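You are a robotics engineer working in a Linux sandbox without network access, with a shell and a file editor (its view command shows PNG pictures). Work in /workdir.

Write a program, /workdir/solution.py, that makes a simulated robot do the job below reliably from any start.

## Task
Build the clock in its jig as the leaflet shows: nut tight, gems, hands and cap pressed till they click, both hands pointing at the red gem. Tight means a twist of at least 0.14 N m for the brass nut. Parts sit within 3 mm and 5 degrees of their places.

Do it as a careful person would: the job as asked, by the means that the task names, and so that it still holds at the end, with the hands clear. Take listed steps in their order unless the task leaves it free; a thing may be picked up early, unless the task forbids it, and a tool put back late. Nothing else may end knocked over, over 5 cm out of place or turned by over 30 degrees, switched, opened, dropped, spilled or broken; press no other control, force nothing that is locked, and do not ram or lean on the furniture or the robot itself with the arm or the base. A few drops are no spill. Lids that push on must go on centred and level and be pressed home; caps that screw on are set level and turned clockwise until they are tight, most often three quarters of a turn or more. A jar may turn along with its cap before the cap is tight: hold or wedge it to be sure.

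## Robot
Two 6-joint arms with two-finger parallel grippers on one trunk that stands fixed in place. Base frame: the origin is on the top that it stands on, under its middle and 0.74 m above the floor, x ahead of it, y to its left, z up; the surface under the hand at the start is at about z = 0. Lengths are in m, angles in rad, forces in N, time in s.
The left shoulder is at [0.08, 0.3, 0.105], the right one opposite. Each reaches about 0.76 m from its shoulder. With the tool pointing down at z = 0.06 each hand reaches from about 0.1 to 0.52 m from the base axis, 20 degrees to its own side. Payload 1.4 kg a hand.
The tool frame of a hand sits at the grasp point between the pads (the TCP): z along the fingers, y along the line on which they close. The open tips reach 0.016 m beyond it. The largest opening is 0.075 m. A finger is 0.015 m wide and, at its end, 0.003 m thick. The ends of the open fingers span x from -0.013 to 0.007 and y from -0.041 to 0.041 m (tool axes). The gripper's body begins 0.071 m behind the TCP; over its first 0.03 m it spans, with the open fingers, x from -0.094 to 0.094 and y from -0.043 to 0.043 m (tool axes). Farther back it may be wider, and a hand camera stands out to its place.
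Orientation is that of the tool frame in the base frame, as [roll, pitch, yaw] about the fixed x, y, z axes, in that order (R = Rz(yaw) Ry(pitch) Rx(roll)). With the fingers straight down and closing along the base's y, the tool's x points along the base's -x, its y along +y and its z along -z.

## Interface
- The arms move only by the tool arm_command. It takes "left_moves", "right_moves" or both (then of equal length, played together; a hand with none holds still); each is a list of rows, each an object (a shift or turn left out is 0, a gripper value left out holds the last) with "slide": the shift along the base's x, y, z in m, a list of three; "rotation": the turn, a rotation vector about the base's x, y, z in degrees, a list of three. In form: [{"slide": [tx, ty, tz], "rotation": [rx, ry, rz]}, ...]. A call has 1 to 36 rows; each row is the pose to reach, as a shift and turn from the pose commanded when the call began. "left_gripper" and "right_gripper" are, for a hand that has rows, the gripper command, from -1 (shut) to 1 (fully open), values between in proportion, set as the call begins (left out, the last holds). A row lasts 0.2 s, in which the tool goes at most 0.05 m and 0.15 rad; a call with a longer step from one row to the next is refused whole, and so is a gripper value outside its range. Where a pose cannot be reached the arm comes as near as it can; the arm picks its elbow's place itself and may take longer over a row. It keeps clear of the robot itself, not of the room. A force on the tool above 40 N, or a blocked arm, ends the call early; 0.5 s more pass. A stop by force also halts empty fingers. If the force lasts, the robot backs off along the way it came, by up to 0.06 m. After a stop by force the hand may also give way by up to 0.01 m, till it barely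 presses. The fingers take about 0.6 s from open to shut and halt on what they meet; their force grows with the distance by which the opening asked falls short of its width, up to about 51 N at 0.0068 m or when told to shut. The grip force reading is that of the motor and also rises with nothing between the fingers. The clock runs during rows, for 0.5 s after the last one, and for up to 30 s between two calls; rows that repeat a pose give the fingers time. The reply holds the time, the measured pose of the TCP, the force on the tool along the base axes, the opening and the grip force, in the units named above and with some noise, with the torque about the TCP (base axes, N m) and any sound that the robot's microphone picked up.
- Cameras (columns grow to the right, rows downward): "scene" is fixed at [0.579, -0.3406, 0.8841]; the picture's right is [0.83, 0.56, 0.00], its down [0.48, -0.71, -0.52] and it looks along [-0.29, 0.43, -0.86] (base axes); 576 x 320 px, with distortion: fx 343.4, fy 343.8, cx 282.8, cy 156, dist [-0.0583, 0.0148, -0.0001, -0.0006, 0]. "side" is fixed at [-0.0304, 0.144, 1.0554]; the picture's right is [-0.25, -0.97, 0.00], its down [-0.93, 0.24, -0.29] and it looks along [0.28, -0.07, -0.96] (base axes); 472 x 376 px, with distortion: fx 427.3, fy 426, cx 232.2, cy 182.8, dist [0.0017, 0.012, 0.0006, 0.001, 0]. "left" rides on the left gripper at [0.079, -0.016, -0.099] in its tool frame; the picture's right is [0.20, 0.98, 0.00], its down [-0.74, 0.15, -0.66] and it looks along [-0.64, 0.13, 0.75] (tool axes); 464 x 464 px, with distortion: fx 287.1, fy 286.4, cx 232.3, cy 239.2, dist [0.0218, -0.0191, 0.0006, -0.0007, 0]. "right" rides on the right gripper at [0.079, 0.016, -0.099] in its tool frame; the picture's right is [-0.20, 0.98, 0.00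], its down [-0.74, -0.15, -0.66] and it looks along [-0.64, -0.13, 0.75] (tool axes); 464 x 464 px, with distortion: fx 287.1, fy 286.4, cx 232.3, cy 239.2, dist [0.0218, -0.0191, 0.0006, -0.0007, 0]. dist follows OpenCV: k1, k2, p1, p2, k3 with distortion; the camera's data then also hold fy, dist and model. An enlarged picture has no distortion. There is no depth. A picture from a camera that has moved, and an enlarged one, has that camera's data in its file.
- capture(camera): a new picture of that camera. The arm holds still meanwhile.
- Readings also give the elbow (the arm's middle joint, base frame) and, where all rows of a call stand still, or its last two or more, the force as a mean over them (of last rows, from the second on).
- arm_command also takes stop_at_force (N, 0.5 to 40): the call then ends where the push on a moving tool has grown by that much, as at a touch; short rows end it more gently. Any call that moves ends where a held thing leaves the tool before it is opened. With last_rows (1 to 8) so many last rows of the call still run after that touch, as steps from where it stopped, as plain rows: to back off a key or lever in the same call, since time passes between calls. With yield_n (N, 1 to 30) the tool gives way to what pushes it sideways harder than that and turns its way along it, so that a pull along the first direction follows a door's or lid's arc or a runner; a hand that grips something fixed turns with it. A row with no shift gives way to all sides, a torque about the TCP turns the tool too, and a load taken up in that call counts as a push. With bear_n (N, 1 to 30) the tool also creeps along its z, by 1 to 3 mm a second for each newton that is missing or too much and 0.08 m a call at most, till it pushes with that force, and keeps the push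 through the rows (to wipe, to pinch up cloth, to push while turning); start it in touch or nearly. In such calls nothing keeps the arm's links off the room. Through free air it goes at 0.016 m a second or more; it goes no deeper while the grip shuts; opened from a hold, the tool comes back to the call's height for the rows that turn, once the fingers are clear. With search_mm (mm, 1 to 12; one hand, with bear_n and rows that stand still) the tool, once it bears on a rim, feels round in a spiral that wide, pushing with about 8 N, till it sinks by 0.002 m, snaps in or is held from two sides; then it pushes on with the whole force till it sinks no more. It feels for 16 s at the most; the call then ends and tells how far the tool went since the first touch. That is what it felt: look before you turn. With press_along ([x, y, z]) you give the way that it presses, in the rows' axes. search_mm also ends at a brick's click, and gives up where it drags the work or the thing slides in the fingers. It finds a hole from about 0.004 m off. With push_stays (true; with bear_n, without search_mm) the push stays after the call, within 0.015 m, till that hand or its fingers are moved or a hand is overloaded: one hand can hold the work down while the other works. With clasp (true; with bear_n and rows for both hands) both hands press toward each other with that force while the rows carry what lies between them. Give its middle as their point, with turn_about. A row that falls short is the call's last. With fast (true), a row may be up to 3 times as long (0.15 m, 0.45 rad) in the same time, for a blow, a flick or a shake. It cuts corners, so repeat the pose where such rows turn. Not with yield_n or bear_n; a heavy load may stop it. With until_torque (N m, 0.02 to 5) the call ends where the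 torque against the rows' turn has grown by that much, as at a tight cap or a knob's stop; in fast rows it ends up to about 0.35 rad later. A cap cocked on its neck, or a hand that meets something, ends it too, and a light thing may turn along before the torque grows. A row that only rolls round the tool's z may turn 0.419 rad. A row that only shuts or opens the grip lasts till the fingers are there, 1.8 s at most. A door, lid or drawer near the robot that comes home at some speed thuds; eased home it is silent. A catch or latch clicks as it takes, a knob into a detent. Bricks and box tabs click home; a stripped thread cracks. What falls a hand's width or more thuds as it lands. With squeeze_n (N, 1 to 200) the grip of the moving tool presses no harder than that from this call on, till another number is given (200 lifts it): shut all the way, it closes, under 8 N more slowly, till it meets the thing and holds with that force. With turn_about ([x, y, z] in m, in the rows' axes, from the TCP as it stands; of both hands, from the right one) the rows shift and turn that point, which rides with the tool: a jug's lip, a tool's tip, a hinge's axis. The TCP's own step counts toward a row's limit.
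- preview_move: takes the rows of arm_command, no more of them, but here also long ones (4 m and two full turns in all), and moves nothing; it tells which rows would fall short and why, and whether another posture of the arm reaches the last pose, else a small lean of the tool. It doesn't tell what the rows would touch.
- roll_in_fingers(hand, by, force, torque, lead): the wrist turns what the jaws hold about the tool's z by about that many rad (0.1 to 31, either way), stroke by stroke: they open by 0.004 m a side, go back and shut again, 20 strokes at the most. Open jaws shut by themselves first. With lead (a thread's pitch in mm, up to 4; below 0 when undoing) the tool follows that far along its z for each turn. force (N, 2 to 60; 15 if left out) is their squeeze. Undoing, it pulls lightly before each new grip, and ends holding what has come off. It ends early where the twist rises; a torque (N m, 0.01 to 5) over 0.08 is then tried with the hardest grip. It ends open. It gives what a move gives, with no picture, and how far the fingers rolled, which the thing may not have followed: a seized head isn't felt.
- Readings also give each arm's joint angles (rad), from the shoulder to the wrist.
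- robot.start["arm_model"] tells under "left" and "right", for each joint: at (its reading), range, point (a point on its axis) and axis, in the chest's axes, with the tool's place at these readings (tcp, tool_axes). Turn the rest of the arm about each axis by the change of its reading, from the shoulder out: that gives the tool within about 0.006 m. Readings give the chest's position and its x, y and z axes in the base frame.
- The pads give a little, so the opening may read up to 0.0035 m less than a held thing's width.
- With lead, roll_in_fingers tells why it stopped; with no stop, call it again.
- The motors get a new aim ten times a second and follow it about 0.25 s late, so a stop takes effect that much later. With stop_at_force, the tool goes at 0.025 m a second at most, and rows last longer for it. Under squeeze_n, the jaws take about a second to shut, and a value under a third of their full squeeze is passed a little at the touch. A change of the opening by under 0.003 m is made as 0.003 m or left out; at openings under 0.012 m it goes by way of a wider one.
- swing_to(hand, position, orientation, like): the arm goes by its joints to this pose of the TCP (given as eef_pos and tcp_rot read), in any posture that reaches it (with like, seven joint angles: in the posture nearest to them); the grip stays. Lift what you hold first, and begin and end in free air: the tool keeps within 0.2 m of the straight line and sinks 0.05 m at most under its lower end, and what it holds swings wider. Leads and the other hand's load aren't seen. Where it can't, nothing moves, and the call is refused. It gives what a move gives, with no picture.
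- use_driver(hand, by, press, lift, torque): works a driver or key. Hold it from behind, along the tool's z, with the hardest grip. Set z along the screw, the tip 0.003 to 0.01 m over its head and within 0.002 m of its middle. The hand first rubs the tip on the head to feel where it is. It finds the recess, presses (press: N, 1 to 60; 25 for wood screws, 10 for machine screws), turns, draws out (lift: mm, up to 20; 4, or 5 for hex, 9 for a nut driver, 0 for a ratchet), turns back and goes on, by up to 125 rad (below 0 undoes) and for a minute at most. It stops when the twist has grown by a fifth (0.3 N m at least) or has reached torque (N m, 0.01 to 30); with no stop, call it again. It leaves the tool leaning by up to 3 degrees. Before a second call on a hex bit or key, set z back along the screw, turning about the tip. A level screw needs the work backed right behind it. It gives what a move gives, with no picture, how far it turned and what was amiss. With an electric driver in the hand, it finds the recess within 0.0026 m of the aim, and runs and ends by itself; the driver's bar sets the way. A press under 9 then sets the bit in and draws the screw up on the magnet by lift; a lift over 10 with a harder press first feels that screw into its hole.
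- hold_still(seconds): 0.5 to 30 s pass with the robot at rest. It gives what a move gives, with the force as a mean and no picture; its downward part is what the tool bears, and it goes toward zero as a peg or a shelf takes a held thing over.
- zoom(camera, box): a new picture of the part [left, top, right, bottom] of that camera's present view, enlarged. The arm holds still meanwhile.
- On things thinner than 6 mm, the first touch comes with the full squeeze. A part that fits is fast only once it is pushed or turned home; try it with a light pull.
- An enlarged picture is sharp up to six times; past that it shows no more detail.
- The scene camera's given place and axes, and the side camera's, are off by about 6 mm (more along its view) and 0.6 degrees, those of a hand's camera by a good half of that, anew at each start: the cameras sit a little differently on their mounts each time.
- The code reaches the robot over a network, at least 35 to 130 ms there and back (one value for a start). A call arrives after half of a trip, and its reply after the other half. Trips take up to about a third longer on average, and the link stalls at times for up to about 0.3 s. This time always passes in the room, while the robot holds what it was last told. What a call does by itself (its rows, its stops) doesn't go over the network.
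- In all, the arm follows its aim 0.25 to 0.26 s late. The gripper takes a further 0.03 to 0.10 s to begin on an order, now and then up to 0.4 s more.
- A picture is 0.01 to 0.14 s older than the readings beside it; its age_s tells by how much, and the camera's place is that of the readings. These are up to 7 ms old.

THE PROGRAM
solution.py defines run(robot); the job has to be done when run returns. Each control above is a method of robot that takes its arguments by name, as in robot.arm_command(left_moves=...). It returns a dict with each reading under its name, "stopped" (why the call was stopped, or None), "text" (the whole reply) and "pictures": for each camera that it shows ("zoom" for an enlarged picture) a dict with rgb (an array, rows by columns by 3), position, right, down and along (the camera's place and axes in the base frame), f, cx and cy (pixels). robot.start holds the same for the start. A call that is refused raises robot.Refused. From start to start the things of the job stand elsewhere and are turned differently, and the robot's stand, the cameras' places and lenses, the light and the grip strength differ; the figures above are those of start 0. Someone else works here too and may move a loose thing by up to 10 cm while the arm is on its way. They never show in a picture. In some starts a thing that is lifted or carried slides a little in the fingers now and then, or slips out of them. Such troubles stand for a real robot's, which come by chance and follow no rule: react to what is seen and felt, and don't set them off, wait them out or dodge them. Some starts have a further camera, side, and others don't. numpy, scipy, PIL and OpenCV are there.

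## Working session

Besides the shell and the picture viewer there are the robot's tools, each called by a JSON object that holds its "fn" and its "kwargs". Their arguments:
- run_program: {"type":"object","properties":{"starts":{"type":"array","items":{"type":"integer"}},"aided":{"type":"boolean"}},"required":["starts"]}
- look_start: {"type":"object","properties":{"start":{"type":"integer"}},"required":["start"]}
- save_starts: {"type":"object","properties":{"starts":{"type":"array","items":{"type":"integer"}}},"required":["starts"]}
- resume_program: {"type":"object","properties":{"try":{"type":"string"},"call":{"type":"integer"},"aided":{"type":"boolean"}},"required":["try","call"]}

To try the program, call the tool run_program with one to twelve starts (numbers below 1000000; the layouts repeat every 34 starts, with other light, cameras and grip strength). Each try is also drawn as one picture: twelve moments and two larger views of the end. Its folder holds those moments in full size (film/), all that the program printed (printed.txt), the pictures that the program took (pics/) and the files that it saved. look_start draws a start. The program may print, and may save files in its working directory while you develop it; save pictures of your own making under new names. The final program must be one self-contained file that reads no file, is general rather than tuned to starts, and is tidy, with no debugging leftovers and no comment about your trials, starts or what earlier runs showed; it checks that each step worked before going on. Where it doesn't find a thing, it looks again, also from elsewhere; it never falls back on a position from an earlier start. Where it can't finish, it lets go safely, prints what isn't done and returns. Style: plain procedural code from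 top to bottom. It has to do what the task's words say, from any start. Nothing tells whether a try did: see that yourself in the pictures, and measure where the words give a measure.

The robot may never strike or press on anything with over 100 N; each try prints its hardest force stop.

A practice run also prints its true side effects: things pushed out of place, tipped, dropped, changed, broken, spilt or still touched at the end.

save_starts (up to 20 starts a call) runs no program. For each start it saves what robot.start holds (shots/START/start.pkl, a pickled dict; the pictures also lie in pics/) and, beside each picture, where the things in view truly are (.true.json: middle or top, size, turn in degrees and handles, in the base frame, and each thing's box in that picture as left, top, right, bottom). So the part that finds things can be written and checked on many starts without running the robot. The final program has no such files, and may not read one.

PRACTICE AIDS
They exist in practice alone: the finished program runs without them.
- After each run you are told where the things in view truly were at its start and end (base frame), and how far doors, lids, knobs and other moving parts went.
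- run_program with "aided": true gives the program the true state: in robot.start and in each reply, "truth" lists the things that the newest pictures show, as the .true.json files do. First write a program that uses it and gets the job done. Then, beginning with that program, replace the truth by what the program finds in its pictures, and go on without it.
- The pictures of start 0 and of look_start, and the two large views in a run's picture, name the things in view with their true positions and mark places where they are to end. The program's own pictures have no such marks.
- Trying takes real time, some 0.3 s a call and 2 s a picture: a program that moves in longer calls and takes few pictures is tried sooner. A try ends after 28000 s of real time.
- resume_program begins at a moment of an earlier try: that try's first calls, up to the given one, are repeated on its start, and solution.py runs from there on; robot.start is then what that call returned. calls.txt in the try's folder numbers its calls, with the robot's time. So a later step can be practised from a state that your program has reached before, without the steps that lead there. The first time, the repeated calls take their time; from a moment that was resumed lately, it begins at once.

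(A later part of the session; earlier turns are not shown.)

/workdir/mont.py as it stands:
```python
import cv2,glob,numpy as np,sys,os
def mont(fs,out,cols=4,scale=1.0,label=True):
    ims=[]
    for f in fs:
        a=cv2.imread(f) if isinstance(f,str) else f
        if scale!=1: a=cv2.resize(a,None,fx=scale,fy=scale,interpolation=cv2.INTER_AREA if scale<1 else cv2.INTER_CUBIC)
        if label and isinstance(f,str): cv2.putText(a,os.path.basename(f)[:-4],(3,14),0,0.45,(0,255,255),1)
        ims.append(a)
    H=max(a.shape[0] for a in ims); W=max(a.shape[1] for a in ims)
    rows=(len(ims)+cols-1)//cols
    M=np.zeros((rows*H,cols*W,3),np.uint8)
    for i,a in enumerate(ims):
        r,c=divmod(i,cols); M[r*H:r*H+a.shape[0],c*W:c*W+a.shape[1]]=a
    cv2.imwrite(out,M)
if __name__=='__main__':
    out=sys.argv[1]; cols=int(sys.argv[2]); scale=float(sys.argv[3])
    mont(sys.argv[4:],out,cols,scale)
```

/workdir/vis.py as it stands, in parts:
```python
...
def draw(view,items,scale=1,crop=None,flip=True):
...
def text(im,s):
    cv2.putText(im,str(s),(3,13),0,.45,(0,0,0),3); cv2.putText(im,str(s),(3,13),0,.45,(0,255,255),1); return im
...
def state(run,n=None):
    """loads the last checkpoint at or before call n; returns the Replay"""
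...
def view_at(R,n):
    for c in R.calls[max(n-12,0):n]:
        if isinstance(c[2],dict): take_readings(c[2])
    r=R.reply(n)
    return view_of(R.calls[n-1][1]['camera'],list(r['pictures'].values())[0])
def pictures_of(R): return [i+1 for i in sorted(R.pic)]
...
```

```bash
cd /workdir && cat src/75_dial* src/80_nut*; cat mk.sh none.py lg.sh g2.py m1.py
```

```text
# ---------------------------------------------------------------- the dial: pinched at its rim by the left hand, watched by the right

RIM_GAP, RIM_BITE, RIM_CLEAR = 0.022, 0.011, -0.014


def rim_grasp(angle, slant, pitch, bite=RIM_BITE):
    """A pose of the tool in the dial's frame: at this angle round the rim, slanted from the radius and pitched down, camera up."""
    R = turn(UP * (angle + slant + np.pi)) @ turn([0, pitch, 0]) @ np.array([[0.0, 0, 1], [-1, 0, 0], [0, -1, 0]])
    return pose(R, turn(UP * angle) @ [DIAL_RADIUS - bite, 0, 2 * MM] - 0.014 * R[:, 2])


def ways_to_pinch(D, slant, angles, pitches, gap, heights, lift):
    """For the dial at D: the costs, angles and pitches of the grasps that can be reached, left, and lifted."""
    ways = []
    for angle in np.array(angles) * DEG:
        for pitch in np.array(pitches) * DEG:
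            poses = [D @ rim_grasp(angle, slant, pitch, bite) for bite in (RIM_BITE, RIM_CLEAR)]
            room = min(joints_for("left", shifted(T, height * UP))[1] for T in poses for height in (0, lift))
            if room > 0.04 and all(clearance(heights, placed(T, gripper_points(gap)[1])) > 2 * MM for T in poses):
                ways.append((4 * max(0.22 - room, 0) + pitch, angle, pitch))
    return ways


def plan_dial(dial, seat):
    """How to pinch the dial where it lies and at its seat, so that little is left to turn."""
    heights, plans = height_map([thing for thing in things if thing is not dial], 4 * MM), []
    for slant in np.arange(-20, 71, 10) * DEG:
        picks = ways_to_pinch(dial.T, slant, range(0, 360, 5), (16, 20, 24), RIM_GAP, heights, 0.06)
        sets = ways_to_pinch(shifted(seat, 4 * MM * UP), slant, range(60, 300, 5), (6, 8, 10, 13), 0.012, heights, 0.06)
        plans += [(pick[0] + 2 * put[0] + 0.15 * abs(slant) + 0.3 * abs(wrap(pick[1] - put[1])) + 0.3 * abs(np.sin(2 * put[1])), slant, pick[1:], put[1:])
                  for pick in picks for put in sets]
    if not plans:
        raise Trouble("the dial lies where it cannot be gripped")
    return min(plans)[1:]


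def watch(kind, T, reach, turns=(-6, -3, 0, 3, 6)):
    """Where the right camera shows the base or the dial, which is about at T."""
    view, slack = close_up("right", T[:3, 3], 0.135), [4 * DEG] * 3 + [0.01] * 3
    starts = [T @ level((0, 0, 0), a * DEG) for a in turns]
    ranked = match(view, SHAPES[kind], starts, grid([reach, reach, 0], reach / 4) @ view.T[:3, :3].T, reach / 4)
    found = max((fit([view], SHAPES[kind], start, slack, 4 * MM) for start in (T, ranked[0][1], ranked[1][1])), key=lambda found: found.quality)
    righted = twelve_o_clock(view, found.T) if kind == "dial" else None
    if righted is not None:
        found = fit([view], SHAPES[kind], righted, slack, 2 * MM)
    log("watch", kind, found.quality, found.T, dm(difference(found.T, T)), righted is not None)
    if found.quality < 0.25:
        raise Trouble(f"the {kind} is not where it should be")
    return found.T


def post_watcher(seat):
    """Sets the right camera to watch the seat."""
    T = viewpoint("right", seat[:3, 3], room_around(things + [Record(kind="dial", T=shifted(seat, 0.1 * UP))]), 0.33)
    if T is None:
        raise Trouble("there is no place from which to watch the jig")
    park("left")
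    travel("right", T)


def pinch_dial(seat):
    """Takes the dial up. Returns how it is held, with the grasps in which it was taken and is to be laid on the seat."""
    set_gap("left", RIM_GAP)
    for _ in range(3):
        dial = the("dial")
        slant, (angle, pitch), (last_angle, last_pitch) = plan_dial(dial, seat)
        log("dial plan", slant / DEG, angle / DEG, pitch / DEG, last_angle / DEG, last_pitch / DEG)
        before = rim_grasp(angle, slant, pitch, RIM_CLEAR)
        travel("left", shifted(dial.T @ before, 0.05 * UP))
        try:
            check_host("left", dial, 0.28)
        except Trouble:
            look_for(dial, 1.0)
            post_watcher(seat)
            continue
        follow("left", [dial.T @ before], 0.012)
        settle("left", dial.T @ before, 1.5 * MM, 2 * MM)
        check_host("left", dial)
        settle("left", dial.T @ rim_grasp(angle, slant, pitch), 1.2 * MM, 1.5 * MM)
        set_gap("left", 0.0, 12)
        follow("left", [shifted(dial.T @ rim_grasp(angle, slant, pitch), 0.07 * UP)], 0.008)
        set_gap("left", 0.0)
        log("dial gap", gap_of("left") / MM)
        if gap_of("left") > 0.7 * MM:
            note("pedestal", flat_at(dial.T, 0))
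            return Record(hand="left", thing=dial, inside=inverse(rim_grasp(angle, slant, 0)),
                          first=(dial.T, angle, slant, pitch), last=(seat, last_angle, slant, last_pitch))
        set_gap("left", RIM_GAP)
    raise Trouble("the dial could not be gripped")


def dial_over(held, place, height):
    """The pose of the tool that holds the dial's middle this high over the place."""
    R = (place[0] @ rim_grasp(*place[1:]))[:3, :3]
    return pose(R, place[0][:3, 3] + height * UP - R @ held.inside[:3, 3])


def release_dial(held, place):
    """Lets the dial down on its far edge, opens, follows its near edge down and draws away."""
    follow("left", [dial_over(held, place, 0.010)], 0.004)
    held.thing.T = level(place[0][:3, 3], yaw_of(tool("left") @ held.inside))
    set_gap("left", 0.010)
    under, clear = (shifted(place[0] @ rim_grasp(*place[1:], bite), 4 * MM * UP) for bite in (RIM_BITE, RIM_CLEAR))
    follow("left", [under], 0.005)
    follow("left", [clear, shifted(clear, 0.06 * UP)], 0.008)


def lay_dial(seat, correction):
    """Lowers the dial over the movement's thread, turned as it comes. Where that fails it goes back to where it lay."""
    held = pinch_dial(seat)
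    try:
        travel("left", dial_over(held, held.last, 0.055), held)
        for height in (0.045, 0.042, 0.028, 0.018):
            held.thing.T = correction @ watch("dial", inverse(correction) @ tool("left") @ held.inside, 0.012)
            held.inside = inverse(tool("left")) @ held.thing.T
            log("dial off", placed(inverse(seat), held.thing.T[:3, 3]) / MM, tilt_of(held.thing.T) / DEG)
            settle("left", dial_over(held, held.last, height), 0.8 * MM, 2 * MM)
    except Trouble:
        follow("left", [dial_over(held, held.last, 0.06)], 0.008)
        travel("left", dial_over(held, held.first, 0.07), held)
        settle("left", dial_over(held, held.first, 0.035), 2 * MM, 2 * MM)
        release_dial(held, held.first)
        raise
    release_dial(held, held.last)


def turn_dial(seat, correction):
    """Strokes the dial's rim with the shut fingers till the peg drops into its hole."""
    dial, ended = the("dial"), None

    def at_rim(angle, radius, height=-4 * MM):
        return seat @ level((0, 0, 0), angle) @ pose(hand_turn(-np.pi / 2), [radius, 0, height + 0.016])

    set_gap("left", 0.0)
    for _ in range(12):
        dial.T = correction @ watch("dial", inverse(correction) @ flat_at(dial.T, seat[2, 3] + 2 * MM), 0.008, range(-15, 15, 3))
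        lies = inverse(seat) @ dial.T
        log("dial lies", lies)
        if np.linalg.norm(lies[:3, 3]) > 9 * MM:
            raise Trouble("the dial is not on the movement's thread")
        if abs(yaw_of(lies)) < 3.5 * DEG and tilt_of(lies) + lies[2, 3] / PEG_RADIUS < 3.3 * DEG:
            rise("left", 0.04)
            dial.T, dial.fixed = seat.copy(), True
            return
        sweep = -np.sign(yaw_of(lies)) * min(1.1 * abs(yaw_of(lies)) + 6 * DEG, 56 * DEG)
        arc = np.pi / 2 + sweep * np.linspace(-0.5, 0.5, 4 + int(abs(sweep) / (4 * DEG)))
        if ended is None:
            travel("left", at_rim(arc[0], 0.112, 0.03))
        else:
            follow("left", [at_rim(a, 0.112) for a in np.linspace(ended, arc[0], 4)])
        settle("left", at_rim(arc[0], 0.110), 2 * MM, 1.5 * MM)
        follow("left", [at_rim(a, 0.104) for a in [arc[0]] * 5 + list(arc)], bear_n=3, press_along=[0, -1, 0])
        log("stroked", inverse(seat) @ tool("left"), reading["left_contact_force"])
        ended = arc[-1]
        follow("left", [at_rim(ended, 0.112)], 0.006)
        dial.T = dial.T @ level((0, 0, 0), np.sign(sweep) * min(0.9 * abs(sweep), abs(yaw_of(lies))))
    raise Trouble("the dial does not drop onto its peg")


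def fit_dial():
    seat = the("base").T @ level(BASE_TOP * UP)
    post_watcher(seat)
    correction = the("base").T @ inverse(watch("base", the("base").T, 0.012))
    for _ in range(3):
        try:
            if np.linalg.norm((the("dial").T - seat)[:3, 3]) > 9 * MM:
                lay_dial(seat, correction)
                checkpoint("dial on")
            return turn_dial(seat, correction)
        except Trouble as trouble:
            print(f"dial: {trouble}")
            log("TROUBLE", "dial", trouble)
            rise("left", 0.03)
    raise Trouble("the dial could not be set in")


# ---------------------------------------------------------------- the nut

NUT_GAP, SNUG, TIGHT = 0.036, 0.1, 0.22


def over_nut(angle, height=0.0):
    axis = placed(the("dial").T, [0, 0, 0.0245 + height])
    return pose(hand_turn(bearing_of("left", axis) + angle * DEG), axis)


def nut_stroke(snug):
    """Turns the nut on by one stroke of the wrist. Returns the degrees turned, and whether the twist stopped it."""
    def present_angle():
        return wrap(yaw_of(inverse(over_nut(0)) @ tool("left"))) / -DEG

    first, last, pace = (80, -40, 5) if snug else (105, -105, 7)
    follow("left", [over_nut(a) for a in np.linspace(present_angle(), first, 2 + int(abs(first - present_angle()) / 20))], fast=True)
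    settle("left", over_nut(first), 1.5 * MM, 2 * MM)
    set_gap("left", 0.0, 200 if snug else 20)
    if not -4 * MM < gap_of("left") - width_of("nut") < 2 * MM:
        raise Trouble("the nut is not between the fingers")
    reply = follow("left", [over_nut(a) for a in np.arange(first - pace, last - 1, -pace)], until_torque=TIGHT if snug else SNUG)
    turned = first - present_angle()
    log("nut turned", turned, reply["stopped"], reading["left_contact_force"], reading["left_wrist_torque"])
    set_gap("left", NUT_GAP)
    return turned, "torque" in str(reply["stopped"])


def tighten_nut():
    """Runs the nut down stroke by stroke, and once it is snug turns it on with the hardest grip till it is tight."""
    total, snug, in_place = 0.0, False, False
    set_gap("left", NUT_GAP)
    for _ in range(22):
        try:
            if not in_place:
                reach_for("left", over_nut(0, 0.035))
                check_host("left", the("dial"))
                settle("left", over_nut(0, 0.022), 1.5 * MM, 4 * MM)
                follow("left", [over_nut(0)], 0.008)
            turned, stopped = nut_stroke(snug)
        except Trouble as trouble:
            print(f"nut: {trouble}")
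            log("TROUBLE", "nut", trouble)
            set_gap("left", NUT_GAP)
            rise("left", 0.035)
            in_place = False
            continue
        total, in_place = total + turned, True
        if snug and stopped and total > 4 * 360:
            rise("left", 0.04)
            return
        snug = stopped
    raise Trouble("the nut does not get tight")
#!/bin/bash
# mk.sh [experiment]: concatenates the sources into solution.py
cd /workdir
if [ -n "$1" ]; then cat src/*.py dev.py "$@" > solution.py; else cat src/*.py > solution.py; fi
python3 -m py_compile solution.py

#!/bin/bash
# lg.sh run from to [width]: log lines between two call numbers
awk -v a=$2 -v b=$3 '{n=substr($1,2)+0; if(n>=a&&n<=b) print}' runs/$1/log.txt | sed "s/; the commanded pose is now the measured one//g; s/, 'stopped in row [0-9]* ([a-z]* hand)': '[^']*'//; s/'press_along': \[0, 0, -1\]//; s/, /,/g" | cut -c1-${4:-170}
from vis import *
run=sys.argv[1]; a,b=int(sys.argv[2]),int(sys.argv[3]); R=state(run,a)
for c in R.calls[:a-1]:
    if isinstance(c[2],dict): take_readings(c[2])
for k in range(a,b+1):
    c=R.calls[k-1]
    if not isinstance(c[2],dict): print(k,c); continue
    take_readings(c[2])
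    if c[0]=='arm_command':
        h='left' if 'left_moves' in c[1] else 'right'; rows=c[1][h+'_moves']
        print(k,h[0],len(rows),(np.array(rows[-1]['slide'])/MM).round(1),{x:y for x,y in c[1].items() if 'moves' not in x and x!='press_along'},where(tool(h)),c[2][h+'_contact_force'],c[2][h+'_wrist_torque'],round(gap_of(h)/MM,1),c[2].get('heard') or '',(c[2]['stopped'] or '')[:60])
    else: print(k,c[0])
# m1.py run "[calls]" [size] [cols]: raw pictures
from vis import *
R=state(sys.argv[1]); ims=[]; sz=int(sys.argv[3]) if len(sys.argv)>3 else 320
for n in eval(sys.argv[2],{'P':pictures_of(R)}):
    v=view_at(R,n); ims.append(text(cv2.resize(draw(v,[]),(sz,sz),interpolation=cv2.INTER_AREA),f'{n} {v.camera[0]}'))
mont(ims,'v/a.png',int(sys.argv[4]) if len(sys.argv)>4 else 5)
```

```bash
cd /workdir && python3 g2.py 031_start27 556 572 | cut -c1-200; echo; python3 g2.py 031_start25 262 277 | cut -c1-200; ./lg.sh 031_start27 545 575 200 | grep -v arm_command | head -40
```

```text
556 r 4 [  0.2  -0.1 -11.5] {} (230.2 8.8 21.1 y-26.7 t140.0) [0.2, -0.4, 0.7] [-0.02, -0.03, 0.0] 30.5  
557 r 3 [ 0.9  0.7 -2.7] {} (230.3 9.9 17.9 y-27.0 t140.1) [2.8, 0.3, 3.1] [0.03, -0.06, 0.05] 30.5  
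558 r 3 [0. 0. 0.] {'squeeze_n': 7, 'right_gripper': -1.0} (229.9 10.8 17.6 y-27.1 t140.0) [-1.0, -2.3, 0.2] [0.03, -0.01, 0.0] 15.4  
559 r 3 [0. 0. 0.] {'squeeze_n': 200, 'right_gripper': -1.0} (229.9 10.6 17.7 y-27.1 t140.0) [1.5, 1.2, 3.4] [-0.03, 0.05, 0.04] 14.8  
560 r 4 [ 0.  -0.1 21.9] {} (230.1 11.3 36.8 y-27.1 t140.0) [0.3, 0.2, -1.5] [0.05, 0.0, 0.01] 14.6  
561 zoom
562 r 36 [-40.    8.7  21.2] {} (188.1 17.6 62.5 y162.6 t150.8) [-1.3, -1.6, 0.0] [0.01, 0.0, -0.01] 14.6  
563 r 5 [ -2.2  -2.5 -18.5] {} (186.4 15.3 44.7 y159.6 t149.9) [-0.5, -0.2, 1.5] [0.04, 0.04, -0.01] 14.6  
564 r 3 [-0.3  2.3 -4. ] {} (186.3 17.3 41.1 y159.5 t149.9) [0.2, -0.5, 1.8] [0.04, 0.03, 0.03] 14.6  
565 zoom
566 r 5 [  0.    0.1 -20.4] {} (186.3 17.7 20.5 y159.5 t149.9) [-0.3, -0.7, 0.7] [-0.01, 0.06, 0.05] 14.6  
567 r 3 [0. 0. 0.] {'squeeze_n': 200, 'right_gripper': -0.33333333333333326} (186.2 17.8 19.3 y159.2 t150.0) [2.3, 1.2, 1.1] [-0.05, 0.0, 0.04] 24.4  
568 r 4 [ 0.  -0.1 21.9] {} (186.9 18.3 39.0 y159.2 t150.1) [1.2, -0.1, -1.6] [0.06, 0.05, 0.0] 24.4  
569 zoom
570 zoom
571 r 36 [-131.5 -483.5  125.7] {} (63.0 -463.8 165.4 y91.0 t166.7) [-0.2, -0.6, 0.0] [-0.03, -0.03, -0.03] 24.4  
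572 r 1 [0. 0. 0.] {} (62.8 -463.4 165.4 y91.0 t166.8) [0.4, -0.2, -0.5] [-0.05, -0.07, 0.02] 24.4  

262 r 3 [-1.9  0.8  1.4] {} (181.7 -14.8 31.7 y-179.6 t157.7) [0.3, 0.3, 0.5] [-0.06, -0.02, 0.01] 31.3  
263 r 4 [ -1.   -0.1 -11.6] {} (180.3 -14.5 20.9 y-179.4 t157.6) [0.5, -0.1, 2.2] [-0.03, -0.01, 0.0] 31.3  
264 r 3 [0. 0. 0.] {'squeeze_n': 7, 'right_gripper': -1.0} (179.6 -14.8 19.8 y-179.2 t157.7) [-1.5, -1.6, -0.5] [-0.03, 0.0, 0.0] 15.5  
265 r 3 [0. 0. 0.] {'squeeze_n': 200, 'right_gripper': -1.0} (179.8 -15.2 19.3 y-179.4 t157.6) [1.7, 1.8, 2.5] [-0.03, -0.02, 0.0] 14.6  
266 r 4 [-0.1 -0.3 22. ] {} (181.6 -12.3 39.6 y-179.1 t158.0) [-0.1, 0.3, -1.3] [0.01, -0.03, -0.02] 14.6  
267 zoom
268 r 25 [-5.7 10.1 12.9] {} (173.3 -9.7 43.3 y-112.0 t150.8) [0.4, -1.1, -0.5] [0.01, 0.03, -0.01] 14.6  
269 r 3 [ 4.   3.3 -3.4] {} (177.6 -6.1 39.6 y-111.9 t150.3) [-1.0, -2.4, 0.4] [-0.04, 0.04, 0.02] 14.6  
270 zoom
271 r 5 [ -0.8  -2.  -21.3] {} (177.4 -6.7 19.6 y-112.0 t150.1) [-0.7, 0.1, 1.3] [-0.04, 0.01, -0.02] 14.6  
272 r 3 [0. 0. 0.] {'squeeze_n': 200, 'right_gripper': -0.33333333333333326} (177.3 -7.0 19.1 y-112.0 t150.0) [-0.5, -1.4, 4.0] [-0.08, 0.01, -0.03] 24.8  
273 r 4 [-0.  -0.3 22. ] {} (178.0 -3.8 38.8 y-111.8 t149.3) [0.2, -0.5, -1.8] [0.06, -0.01, 0.06] 24.8  
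274 zoom
275 zoom
276 r 15 [31.5 -5.5 61.1] {} (207.5 -10.0 109.7 y-116.4 t179.7) [-2.1, -3.0, 0.0] [0.03, 0.0, -0.02] 24.8  
277 capture
[545 1749s] pressed to [7.1,-2.5,-8.4] [-9.9,0.9,27.2]
[546 1754s] relaxed to [3.9,0.3,-1.8] [-0.9,-3.1,2.2]
[549 1763s] host dial q 0.48 r[0.1,0.0,0.9] s[2.0,-1.0,0.2]
[550 1764s] lies pink gem (0.5 -0.9 3.0 y-2.2 t1.3) 0.67 0.63
[550 1764s] placed True
[550 1764s] CHECKPOINT pink gem
[550 1764s] plan pink gem (221.4 14.5 8.0 y-35.4 t89.9) right (231.1 9.4 18.4 y-28.0 t145.1) lean -55.0 direct False 2.27 gap 31.0
[553 1768s] inspect right pink gem (220.6 14.9 8.6 y58.5 t89.7) q 0.63 s 0.75 moved [-0.8,0.4,0.6] sunk -0.62
[557 1772s] arrived True r[0.1,-0.3,-0.1] s[0.8,-0.3,0.5]
[558 1775s] gap pink gem 7 15.4
[559 1776s] gap pink gem 200 14.8
[561 1778s] in hand pink gem q 0.81 s 0.29 r[-0.0,-0.6,-0.1] s[-0.3,0.1,1.0] [0.4,0.1,12.6]
[561 1778s] lay (186.2 17.6 18.6 y159.4 t150.0) (181.3 19.5 4.2 y163.4 t20.5)
[565 1792s] in hand pink gem q 0.71 s 0.66 r[-0.2,-0.6,0.2] s[-0.1,-0.0,0.1] [0.3,0.1,12.7]
[569 1798s] inspect failed pink gem None
[570 1801s] inspect failed pink gem None
[574 1822s] search ['pink gem','gem'] [200.0,13.6,0.0] 1 []
```

```bash
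cd /workdir && cat vis.py dev.py | head -150; ls runs | tail -15
```

```text
# offline helpers: from vis import *
import glob,pickle,sys,time
exec(''.join(open(f).read() for f in sorted(glob.glob('/workdir/src/*.py'))))
from mont import mont
np.set_printoptions(precision=2,suppress=True,linewidth=170)
def begin(start):
    take_readings(start)
    for h in HANDS:
        if h in start['pictures']:
            mount_given[h]=inverse(read_pose[h])@camera_pose(start['pictures'][h]); f=view_of(h,start['pictures'][h]); lenses[h]=Record(K=f.K,dist=f.dist,size=np.array(f.rgb.shape[1::-1]))
def draw(view,items,scale=1,crop=None,flip=True):
    im=cv2.resize(view.raw[:,:,::-1].astype(np.uint8),None,fx=scale,fy=scale,interpolation=cv2.INTER_CUBIC); allp=[]
    for shape,T in items:
        P,N,C=outline_of(view,shape,T,600); P=P[in_sight(view,P)]
        uv=(project(view,P)+.5)*scale-.5; allp.append(uv)
        for u in uv: cv2.circle(im,tuple(np.round(u*16).astype(int)),8,(0,255,0),-1,cv2.LINE_AA,4)
    if crop and allp and len(np.concatenate(allp)):
        a=np.concatenate(allp); c=(a.min(0)+a.max(0))/2; r=int(np.ptp(a,axis=0).max()/2*1.25+8)
        im=cv2.resize(cv2.getRectSubPix(im,(2*r,2*r),tuple(map(float,c))),(crop,crop),interpolation=cv2.INTER_AREA)
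    return im[::-1,::-1].copy() if flip else im
def text(im,s):
    cv2.putText(im,str(s),(3,13),0,.45,(0,0,0),3); cv2.putText(im,str(s),(3,13),0,.45,(0,255,255),1); return im
NAME={}
def log(*a): pass
def dm(d): return 'r%s s%s'%(np.round(d[:3]/DEG,1).tolist(),np.round(d[3:]/MM,1).tolist())
def where(T): return '(%.1f %.1f %.1f y%.1f t%.1f)'%(*T[:3,3]/MM,yaw_of(T)/DEG,tilt_of(T)/DEG)
from replay import Replay
def state(run,n=None):
    """loads the last checkpoint at or before call n; returns the Replay"""
    R=Replay(run); begin(R.start); fs=sorted((int(f.split('_')[-1][:-4]),f) for f in glob.glob(R.dir+'/state_*.pkl'))
    fs=[f for k,f in fs if n is None or k<=n]
    if fs:
        for k,v in pickle.load(open(fs[-1],'rb')).items():
            g=globals().get(k,{})
            if isinstance(g,list): g[:]=v
            else: g.update(v)
    return R
def view_at(R,n):
    for c in R.calls[max(n-12,0):n]:
        if isinstance(c[2],dict): take_readings(c[2])
    r=R.reply(n)
    return view_of(R.calls[n-1][1]['camera'],list(r['pictures'].values())[0])
def pictures_of(R): return [i+1 for i in sorted(R.pic)]
import json
def truth_list(s): return list({(t['name'],tuple(t['centre'])):t for f in glob.glob(f'/workdir/shots/{int(s)%34}/pics/*.true.json') for t in json.load(open(f))['things']}.values())
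def truth(s): return {t['name']:t for t in truth_list(s)}
import pickle, time, base64, zlib, traceback
LOG=open('log.txt','w'); REC=open('rec.pkl','wb'); CALLS=[0]; T0=time.time(); T1=[]
def fmt(x):
    if isinstance(x,np.ndarray): return np.round(x,1).tolist() if x.ndim==1 else where(x)
    return round(float(x),2) if isinstance(x,(float,np.floating)) else x
def where(T): return '(%.1f %.1f %.1f y%.1f t%.1f)'%(*T[:3,3]/MM,yaw_of(T)/DEG,tilt_of(T)/DEG)
def log(*a): print('[%d %ds]'%(CALLS[0],time.time()-T0),*[fmt(x) for x in a],file=LOG,flush=True)
def dm(d): return 'r%s s%s'%(np.round(d[:3]/DEG,1).tolist(),np.round(d[3:]/MM,1).tolist())
def slim(r): return {**r,'pictures':{k:{**p,'rgb':None} for k,p in r.get('pictures',{}).items()}}
plain_call=call
def call(control,**a):
    if CALLS[0]==0 and REC.tell()==0: pickle.dump(robot.start,REC)
    CALLS[0]+=1
    if not T1: T1.append(time.time())
    if time.time()-T1[0]>globals().get('LIMIT',4200): log('TIMEOUT'); raise SystemError('out of real time')
    try: r=plain_call(control,**a)
    except Trouble as e:
        pickle.dump((control,a,str(e)),REC); REC.flush(); log('REFUSED',e); raise
    pickle.dump((control,a,slim(r)),REC); REC.flush()
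    extra={k:v for k,v in r.items() if 'cx and cy' not in k and not k.startswith(HANDS+('chest',)) and k not in('text','clock','pictures','truth','arm_model','taken') and v is not None}
    for k in r:
        if 'out of reach' in k: extra[k[:20]]=str(r[k])[-70:]
    if extra: log('  >',control,{k:v for k,v in a.items() if 'moves' not in k},extra)
    return r
STATE=('things','fixes','arm_error','mount_error','mount_given','table_colour','opening','lenses','reading','read_pose','trim','holding','fallen','NAME')
NAME={}
def checkpoint(name):
    log('CHECKPOINT',name); NAME['n']=name if name!='resumed' else NAME.get('n'); pickle.dump({k:globals()[k] for k in STATE},open('state_%d.pkl'%CALLS[0],'wb'))
def resume(r):
    global robot
    robot=r; log('start keys',[k for k in r.start if not k.startswith(HANDS)],r.start.get('clock'))
    st=pickle.loads(zlib.decompress(base64.b64decode(BLOB)))
    key=min(st,key=lambda k:abs(k-r.start.get('clock',k))); s=st[key]
    for k,v in s.items(): globals()[k]=v
    for t in things: t.tried=getattr(t,'tried',[])
    take_readings(r.start); checkpoint('resumed')
def go_on(r):
    resume(r); todo=list(JOB); the('base').fixed=True
    for t in things:
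        if t.fixed and t.kind in todo: todo.remove(t.kind)
    try:
        if NAME.get('n')=='nut on': tighten_nut(); checkpoint('nut')
        while todo and todo[0] not in globals().get('UNTIL',()):
            if todo[0] not in globals().get('SKIP',()): do(todo[0]); checkpoint(todo[0])
            todo.pop(0)
    except Trouble as e: log('STOPPED',e); print('stopped',e)
    clear_hands(); print('not done',todo)
030_start3
030_start6
030_start9
031_start0
031_start1
031_start14
031_start16
031_start19
031_start2
031_start20
031_start25
031_start27
031_start3
031_start6
031_start9
```

```bash
cd /workdir && python3 - <<'E'
from vis import *
ims=[]
for run,ns in (('031_start27',[561,565,569,570]),('031_start25',[267,270,274,275])):
    R=state(run,ns[0])
    for n in ns:
        v=view_at(R,n); ims.append(text(cv2.resize(draw(v,[]),(320,320),interpolation=cv2.INTER_AREA),f'{run[4:]} {n}'))
mont(ims,'v/a.png',4)
E
ls runs/031_start27 | head -30; tail -5 runs/031_start27/calls.txt
```

```text
calls.txt
film
film.png
log.txt
pics
printed.txt
rec.pkl
solution.py
state_122.pkl
state_131.pkl
state_152.pkl
state_175.pkl
state_240.pkl
state_262.pkl
state_285.pkl
state_308.pkl
state_334.pkl
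state_357.pkl
state_399.pkl
state_42.pkl
state_445.pkl
state_469.pkl
state_498.pkl
state_524.pkl
state_550.pkl
state_65.pkl
state_92.pkl
1296 3262.2 s capture
1297 3265.4 s arm_command
1298 3265.5 s capture
1299 3268.5 s arm_command
1300 3268.6 s capture
```

View /workdir/v/a.png

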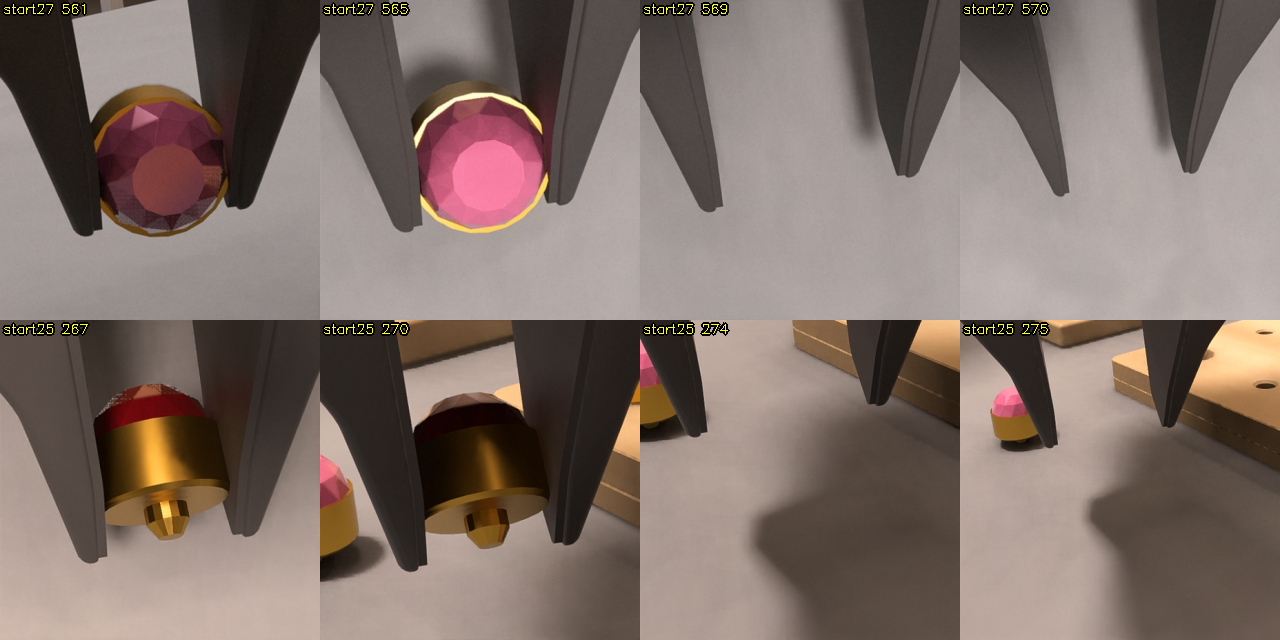

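```bash
cd /workdir && for f in runs/0{2,3}*/log.txt; do awk -v f=$(basename $(dirname $f)) '/\] lay /{l=$0; w=1; next} w&&/in hand/{k=$5" "$6} w&&/inspect/{print f, k, substr(l,1,110), "=>", substr($0,index($0,"inspect"),75); w=0}' $f; done | grep -i "gem\|cap" | sed 's/\[[0-9]* [0-9]*s\]//' | cut -c1-210
```

```text
027_start1 blue gem  lay (99.6 17.1 25.7 y-97.1 t170.0) (100.0 20.0 4.0 y48.3 t0.2) => inspect right blue gem (98.7 17.5 4.6 y39.2 t0.8) q 0.68 s 0.81 moved [-1.9
027_start1 blue gem  lay (99.6 16.7 22.1 y-97.1 t170.0) (100.0 20.1 4.0 y46.8 t1.1) => inspect right blue gem (99.2 18.3 4.8 y4.7 t1.1) q 0.67 s 0.8 moved [-1.4, 
027_start1 blue gem  lay (99.6 17.2 22.8 y-97.1 t170.0) (100.1 20.0 4.0 y31.9 t1.3) => inspect right blue gem (99.3 16.1 5.0 y6.7 t1.2) q 0.67 s 0.79 moved [-0.9,
027_start2 blue gem  lay (99.8 30.8 20.4 y98.4 t180.0) (99.9 30.0 4.0 y-19.0 t1.0) => inspect left blue gem (100.5 32.9 4.4 y77.4 t0.3) q 0.74 s 0.84 moved [0.3,
027_start2 blue gem  lay (99.9 30.2 22.2 y98.4 t180.0) (100.0 30.0 4.0 y6.4 t0.5) => inspect left blue gem (100.5 30.6 4.5 y0.2 t0.2) q 0.73 s 0.82 moved [0.7, 
027_start2 blue gem  lay (100.1 28.9 22.1 y98.4 t180.0) (100.0 30.0 4.0 y14.8 t0.6) => inspect left blue gem (100.3 29.9 4.8 y68.8 t0.5) q 0.71 s 0.83 moved [0.4,
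028_start1 blue gem  lay (99.0 27.0 16.8 y98.1 t140.0) (100.1 20.6 4.2 y-64.3 t8.9) => inspect failed blue gem None
029_start1   lay (138.4 25.3 17.3 y105.9 t140.0) (139.9 20.5 4.1 y-79.1 t8.1) => inspect right blue gem (173.5 -19.5 9.3 y-67.6 t90.8) q 0.79 s 0.92 moved [
029_start1 blue gem  lay (137.9 11.5 17.5 y-104.0 t140.0) (139.3 17.2 5.4 y80.1 t46.7) => inspect failed blue gem None
029_start20 red gem  lay (138.9 33.2 19.5 y106.5 t160.0) (140.0 30.0 4.0 y-18.4 t0.1) => inspect left red gem (139.6 32.2 5.1 y3.2 t2.4) q 0.65 s 0.75 moved [0.8, 0
029_start20 blue gem  lay (139.3 27.0 22.4 y-103.6 t160.0) (140.1 29.9 4.0 y77.3 t1.4) => inspect right blue gem (138.8 28.9 5.6 y1.0 t0.6) q 0.7 s 0.82 moved [-1.4,
029_start25 red gem  lay (137.8 11.5 15.8 y-104.0 t140.0) (139.5 18.2 4.2 y75.2 t27.3) => inspect right red gem (139.5 18.1 4.2 y-11.8 t3.1) q 0.64 s 0.66 moved [-0.
029_start3 pink gem  lay (137.8 11.4 18.6 y-104.0 t140.0) (139.3 17.2 5.4 y73.2 t46.6) => inspect right pink gem (137.4 10.7 6.5 y-1.2 t1.4) q 0.7 s 0.72 moved [-2.3
029_start6 green gem  lay (137.8 27.5 16.9 y105.9 t140.0) (139.8 20.6 4.2 y-65.1 t9.1) => inspect left green gem (142.1 17.3 6.1 y-19.2 t31.1) q 0.69 s 0.66 moved [4
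029_start9 blue gem  lay (179.2 27.4 24.7 y-110.0 t170.0) (179.9 29.9 4.0 y61.4 t1.4) => inspect right blue gem (178.0 29.0 5.3 y-6.3 t0.9) q 0.64 s 0.8 moved [-1.4
029_start9 blue gem  lay (179.3 28.0 24.1 y-110.0 t170.0) (180.0 29.9 4.0 y87.9 t0.9) => inspect right blue gem (178.6 30.2 5.3 y-5.0 t1.0) q 0.64 s 0.81 moved [-2.
031_start1 blue gem  lay (178.0 24.5 17.9 y113.2 t150.0) (180.3 21.6 4.2 y-82.5 t24.3) => inspect left blue gem (181.3 19.6 4.7 y-97.9 t29.0) q 0.64 s 0.72 moved [1.
031_start25 red gem  lay (177.4 -6.5 17.6 y-111.8 t150.0) (179.0 -2.4 4.7 y67.8 t39.6) => inspect failed red gem None
031_start27 pink gem  lay (186.2 17.6 18.6 y159.4 t150.0) (181.3 19.5 4.2 y163.4 t20.5) => inspect failed pink gem None
031_start3 green gem  lay (179.9 20.0 18.6 y113.2 t180.0) (179.6 19.6 4.1 y-116.8 t8.6) => inspect left green gem (180.1 18.8 5.1 y-0.3 t0.3) q 0.72 s 0.83 moved [0.3
031_start3 pink gem  lay (177.8 14.2 18.1 y-110.6 t150.0) (178.8 16.9 6.3 y62.1 t55.9) => inspect right pink gem (177.1 12.6 5.7 y-7.7 t0.9) q 0.7 s 0.8 moved [-4.2,
031_start6 green gem  lay (178.2 43.8 21.2 y114.8 t150.0) (180.1 41.2 4.2 y-81.5 t16.9) => inspect left green gem (180.7 39.0 3.9 y-35.7 t1.5) q 0.63 s 0.65 moved [-0
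```

```bash
cd /workdir && grep -n "\] lay " runs/031_start3/log.txt runs/029_start3/log.txt runs/029_start25/log.txt runs/029_start1/log.txt runs/028_start1/log.txt| cut -c1-150; n=$(grep "\] lay " runs/031_start3/log.txt | tail -1 | sed 's/^\[\([0-9]*\).*/\1/'); ./lg.sh 031_start3 $((n-12)) $((n+10)) | grep -v arm_command; python3 g2.py 031_start3 $n $((n+9)) | cut -c1-170
```

```text
runs/031_start3/log.txt:259:[454 1321s] lay (179.9 20.0 18.6 y113.2 t180.0) (179.6 19.6 4.1 y-116.8 t8.6)
runs/031_start3/log.txt:350:[581 1560s] lay (177.8 14.2 18.1 y-110.6 t150.0) (178.8 16.9 6.3 y62.1 t55.9)
runs/031_start3/log.txt:404:[671 1767s] lay (140.5 19.7 17.8 y151.0 t180.0) (140.0 20.0 0.0 y-33.8 t0.2)
runs/029_start3/log.txt:280:[508 1523s] lay (137.8 11.4 18.6 y-104.0 t140.0) (139.3 17.2 5.4 y73.2 t46.6)
runs/029_start3/log.txt:356:[650 1913s] lay (150.6 59.7 17.7 y151.0 t175.0) (150.0 60.0 0.0 y-44.0 t0.1)
runs/029_start25/log.txt:96:[258 892s] lay (137.8 11.5 15.8 y-104.0 t140.0) (139.5 18.2 4.2 y75.2 t27.3)
runs/029_start1/log.txt:168:[363 1344s] lay (138.4 25.3 17.3 y105.9 t140.0) (139.9 20.5 4.1 y-79.1 t8.1)
runs/029_start1/log.txt:176:[381 1382s] lay (137.9 11.5 17.5 y-104.0 t140.0) (139.3 17.2 5.4 y80.1 t46.7)
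runs/028_start1/log.txt:44:[57 1516s] lay (99.0 27.0 16.8 y98.1 t140.0) (100.1 20.6 4.2 y-64.3 t8.9)
[659 1748s] host dial q 0.54 r[0.0,-0.0,-0.0] s[0.1,-0.6,0.1]
[660 1749s] lies hour hand (0.3 0.2 -0.3 y-1.7 t1.1) 0.52 -0.1
[660 1749s] CHECKPOINT hour hand
[660 1750s] plan minute hand (490.8 -61.6 18.0 y-92.5 t0.2) right (490.8 -61.9 36.4 y92.5 t179.8) lean 0.0 direct False 1.75 gap 29.0
[665 1760s] inspect right minute hand (495.7 -64.0 16.3 y-93.7 t0.8) q 0.86 s 0.67 moved [4.9,-2.4,-1.8] sunk 1.82
[668 1763s] arrived True r[-0.2,-0.0,0.3] s[-0.5,0.3,0.7]
[669 1765s] gap minute hand 7 13.5
[670 1766s] gap minute hand 200 12.6
[671 1767s] lay (140.5 19.7 17.8 y151.0 t180.0) (140.0 20.0 0.0 y-33.8 t0.2)
[673 1772s] in hand minute hand q 0.93 s 0.75 r[0.4,-0.1,1.1] s[2.0,-0.2,-1.2] [2.5,-0.2,12.5]
[677 1777s] inspect right minute hand (137.2 18.5 -0.1 y-34.7 t1.6) q 0.85 s 0.59 moved [0.5,-1.5,-1.4] sunk 0.41
[677 1777s] plan minute hand (137.2 18.5 0.3 y-34.7 t1.6) left (137.9 18.2 18.7 y140.3 t178.4) lean 0.0 direct True 0.19 gap 29.0
671 r 4 [ 0.3  0.1 22. ] {} (499.4 -63.6 56.7 y90.9 t178.5) [-5.0, -1.3, 0.0] [-0.01, -0.03, 0.0] 12.6  
672 r 17 [-355.8   79.8  -15.9] {} (138.4 20.4 41.6 y150.0 t179.1) [2.0, 2.8, 0.3] [0.0, 0.01, -0.04] 12.6  
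673 zoom
674 r 5 [  1.8   0.3 -24.2] {} (139.0 18.9 17.9 y151.3 t179.8) [-0.4, -1.8, 0.7] [0.02, 0.05, -0.03] 12.6  
675 r 3 [0. 0. 0.] {'squeeze_n': 200, 'right_gripper': -0.3866666666666666} (140.0 18.5 17.4 y151.3 t179.9) [-0.9, -2.1, 1.1] [-0.02, 0.04, -0.02] 22.6  
676 r 4 [ 0.2  0.1 21.8] {} (140.4 21.5 36.5 y151.6 t179.6) [1.5, 1.3, -0.6] [0.04, 0.03, 0.0] 22.6  
677 zoom
678 l 3 [0. 0. 0.] {'squeeze_n': 200, 'left_gripper': -0.22666666666666668} (56.0 474.2 166.8 y-86.3 t164.9) [-0.2, 0.6, 0.3] [0.04, 0.05, 0.01] 29.3  
679 r 36 [ -78.4 -471.3  139.9] {} (59.4 -471.8 181.1 y91.7 t158.8) [0.2, -0.1, 0.7] [0.02, 0.01, -0.02] 22.6  
680 r 4 [  0.   -5.9 -12.7] {} (58.3 -477.2 166.8 y91.9 t164.3) [-1.1, 0.6, -0.5] [0.0, 0.02, 0.02] 22.6  
```

```bash
cd /workdir && ./lg.sh 031_start3 570 592 | grep -v arm_command; python3 g2.py 031_start3 581 589 | cut -c1-170; python3 - <<'E'
from vis import *
ims=[]
for run,n0 in (('031_start3',581),('029_start3',508),('029_start25',258),('029_start1',363)):
    R=state(run,n0)
    ns=[n for n in pictures_of(R) if n>=n0][:3]
    for n in ns:
        v=view_at(R,n); ims.append(text(cv2.resize(draw(v,[]),(260,260),interpolation=cv2.INTER_AREA),f'{run} {n}'))
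mont(ims,'v/a.png',6)
E
```

```text
[570 1543s] lies pink gem (-0.8 0.4 2.0 y0.6 t1.0) 0.68 0.78
[570 1543s] placed True
[570 1543s] CHECKPOINT pink gem
[570 1544s] plan pink gem (364.1 -58.1 8.0 y10.3 t89.8) right (369.4 -58.1 20.4 y179.3 t175.2) lean 85.0 direct False 2.91 gap 31.0
[574 1553s] inspect right pink gem (365.9 -59.2 8.1 y-104.3 t91.0) q 0.77 s 0.92 moved [1.9,-1.1,0.0] sunk 0.04
[577 1555s] arrived True r[-0.2,-0.3,-0.3] s[0.1,-0.3,0.7]
[578 1557s] gap pink gem 7 15.5
[579 1558s] gap pink gem 200 14.7
[581 1560s] in hand pink gem q 0.78 s 0.7 r[0.1,1.2,-0.1] s[-0.7,-0.0,-0.4] [-0.6,-0.0,11.4]
[581 1560s] lay (177.8 14.2 18.1 y-110.6 t150.0) (178.8 16.9 6.3 y62.1 t55.9)
[584 1566s] in hand pink gem q 0.49 s 0.2 r[0.0,0.8,0.0] s[-0.4,-0.0,0.5] [-0.9,-0.0,12.0]
[588 1571s] inspect right pink gem (177.1 12.6 5.7 y-7.7 t0.9) q 0.7 s 0.8 moved [-4.2,-8.3,-0.0] sunk -1.66
[588 1571s] plan pink gem (177.1 12.6 4.0 y-7.7 t0.9) left (177.2 12.1 22.3 y112.2 t179.1) lean 0.0 direct True 0.1 gap 31.0
581 zoom
582 r 18 [-190.8   68.2   -2.1] {} (174.1 13.0 41.6 y-110.8 t150.6) [0.8, 2.0, 0.3] [0.01, 0.02, 0.0] 14.7  
583 r 3 [ 3.7  1.2 -1.5] {} (178.4 14.6 41.3 y-110.7 t149.9) [0.1, 0.0, 0.9] [0.0, 0.0, -0.01] 14.7  
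584 zoom
585 r 5 [  0.1  -1.3 -22.5] {} (178.9 14.5 19.6 y-110.6 t149.8) [-1.5, 0.0, 0.5] [-0.01, 0.02, 0.02] 14.7  
586 r 3 [0. 0. 0.] {'squeeze_n': 200, 'right_gripper': -0.33333333333333326} (179.6 13.9 19.4 y-110.2 t150.0) [-0.6, 0.6, 1.6] [-0.02, 0.05, 0.0] 24.7  
587 r 4 [ 0.2  0.1 21.8] {} (181.0 15.1 40.2 y-110.5 t149.2) [-0.9, 0.3, -1.4] [0.04, 0.0, -0.03] 24.7  
588 zoom
589 l 3 [0. 0. 0.] {'squeeze_n': 200, 'left_gripper': -0.17333333333333334} (54.8 474.5 167.1 y-86.9 t164.7) [-0.1, 0.4, 0.5] [0.03, 0.0, 0.04] 30.6  
```

View /workdir/v/a.png

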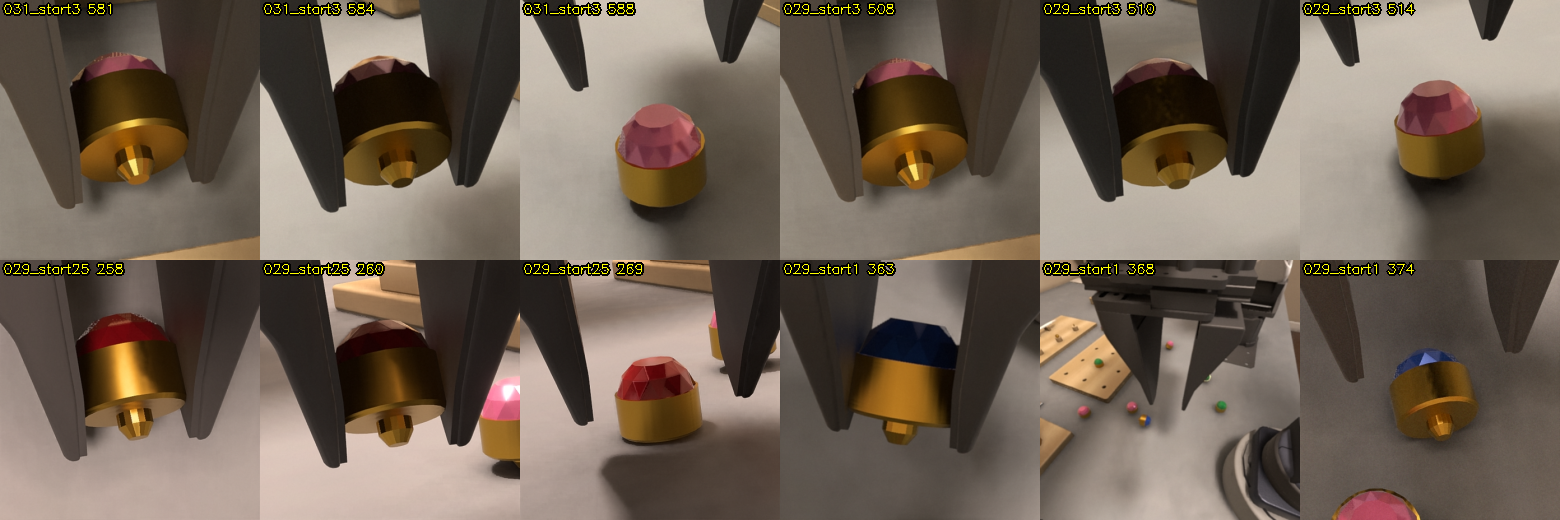

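```bash
cd /workdir && ./lg.sh 031_start0 42 80 200 | grep -v arm_command | head -30; echo; ./lg.sh 031_start14 42 70 220 | head -40
```

```text
[42 281s] survey [('base','(323.7 132.5 0.0 y0.6 t0.0)'),('tray','(281.0 -103.9 0.0 y0.8 t0.0)'),('dial','(310.6 433.2 30.0 y14.2 t0.0)'),('board','(444.1 -117.3 0.0 y0.7 t0.0)'),('pink gem','(310.8 -
[42 281s] CHECKPOINT survey
[42 281s] plan movement (164.1 71.1 0.1 y2.4 t0.2) left (164.2 71.0 35.1 y137.4 t179.8) lean 0.0 direct True 0.04 gap 28.0
[47 308s] inspect left movement (165.1 71.5 -0.2 y2.8 t0.3) q 0.8 s 0.81 moved [0.9,0.4,-0.3] sunk 0.36
[49 310s] arrived True r[-0.1,0.5,0.2] s[-0.0,-0.7,0.2]
[50 312s] gap movement 7 6.4
[51 313s] gap movement 200 6.4
[54 319s] host base q 0.48 r[-0.2,0.2,-0.0] s[-1.0,0.4,-0.5]
[55 320s] in hand movement q 0.74 s 0.7 r[-0.1,-0.5,0.2] s[-0.1,0.2,-0.1] [-0.0,0.1,9.8]
[55 320s] off [0.2,1.0,32.3] 1.61
[56 321s] settled [0.3,0.2,24.1]
[57 324s] sunk to [0.4,0.4,2.5] [0.0,-0.5,0.5]
[60 326s] host base q 0.58 r[-0.2,0.1,0.1] s[-0.2,-0.1,0.7]
[61 327s] lies movement (2.0 -0.9 2.1 y-0.6 t7.5) 0.59 0.76
[63 330s] search ['movement'] [320.0,132.8,40.3] 1 []
[65 332s] search ['movement'] [360.0,92.8,40.3] 1 []
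[67 335s] search ['movement'] [240.0,132.8,25.9] 1 []
[69 338s] search ['movement'] [400.0,52.8,15.3] 1 []
[71 341s] search ['movement'] [240.0,212.8,15.3] 1 []
[71 341s] TROUBLE movement the movement is not home
[73 345s] search ['movement'] [240.0,52.8,15.3] 1 []
[75 348s] search ['movement'] [160.0,52.8,0.0] 1 []
[77 350s] search ['movement'] [160.0,212.8,0.0] 1 []
[79 354s] search ['movement'] [80.0,172.8,0.0] 1 []
[79 354s] search ['movement'] [120.0,252.8,0.0] 0 []
[79 354s] search ['movement'] [80.0,252.8,5.0] 0 []
[79 354s] search ['movement'] [160.0,292.8,0.0] 0 []
[79 354s] search ['movement'] [120.0,292.8,0.0] 0 []

[42 262s] survey [('base','(320.5 127.6 0.0 y-0.3 t0.0)'),('tray','(274.6 -108.6 0.0 y-0.1 t0.0)'),('dial','(371.1 397.2 30.0 y-31.1 t0.0)'),('board','(429.3 -139.1 0.0 y2.1 t0.0)'),('pink gem','(206.1 -84.2 8.0 y-175.6 
[42 262s] CHECKPOINT survey
[45 284s] search ['movement'] [240.0,47.6,14.0] 1 []
[47 287s] search ['movement'] [160.0,47.6,0.0] 1 []
[49 290s] search ['movement'] [160.0,207.6,0.0] 1 []
[53 300s] search ['movement'] [120.0,-32.4,0.0] 1 []
[58 312s] search ['movement'] [80.0,167.6,0.0] 1 [('movement','(118.6 188.6 0.5 y-89.0 t1.0)')]
[58 312s] plan movement (118.6 188.6 0.5 y-89.0 t1.0) right (120.5 186.9 36.5 y151.4 t154.4) lean -25.0 direct False 1.76 gap 28.0
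[63 325s]   > arm_command {} {'right hand out of re': 'w 5: the arm would meet the other arm; short by 0.011 m and 0.017 rad)'}
[63 325s] TROUBLE movement the right hand does not get to its aim
[63 326s] plan movement (118.6 188.6 0.5 y-89.0 t1.0) right (120.5 186.9 36.5 y151.4 t154.4) lean -25.0 direct False 2.01 gap 28.0
[64 327s]   > arm_command {} {'right hand out of re': 'w 1: the arm would meet the other arm; short by 0.012 m and 0.017 rad)'}
[64 327s] TROUBLE movement the right hand does not get to its aim
[64 328s] plan movement (118.6 188.6 0.5 y-89.0 t1.0) right (120.5 186.9 36.5 y151.4 t154.4) lean -25.0 direct False 2.26 gap 28.0
[65 329s]   > arm_command {} {'right hand out of re': 'w 1: the arm would meet the other arm; short by 0.011 m and 0.017 rad)'}
[65 329s] TROUBLE movement the right hand does not get to its aim
[65 330s] plan movement (118.6 188.6 0.5 y-89.0 t1.0) right (120.5 186.9 36.5 y151.4 t154.4) lean -25.0 direct False 2.51 gap 28.0
[66 331s]   > arm_command {} {'right hand out of re': 'w 1: the arm would meet the other arm; short by 0.011 m and 0.017 rad)'}
[66 331s] TROUBLE movement the right hand does not get to its aim
[66 331s] plan movement (118.6 188.6 0.5 y-89.0 t1.0) right (120.5 186.9 36.5 y151.4 t154.4) lean -25.0 direct False 2.76 gap 28.0
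[67 332s]   > arm_command {} {'right hand out of re': 'w 1: the arm would meet the other arm; short by 0.012 m and 0.017 rad)'}
[67 332s] TROUBLE movement the right hand does not get to its aim
[67 332s] STOPPED the movement could not be set in
```

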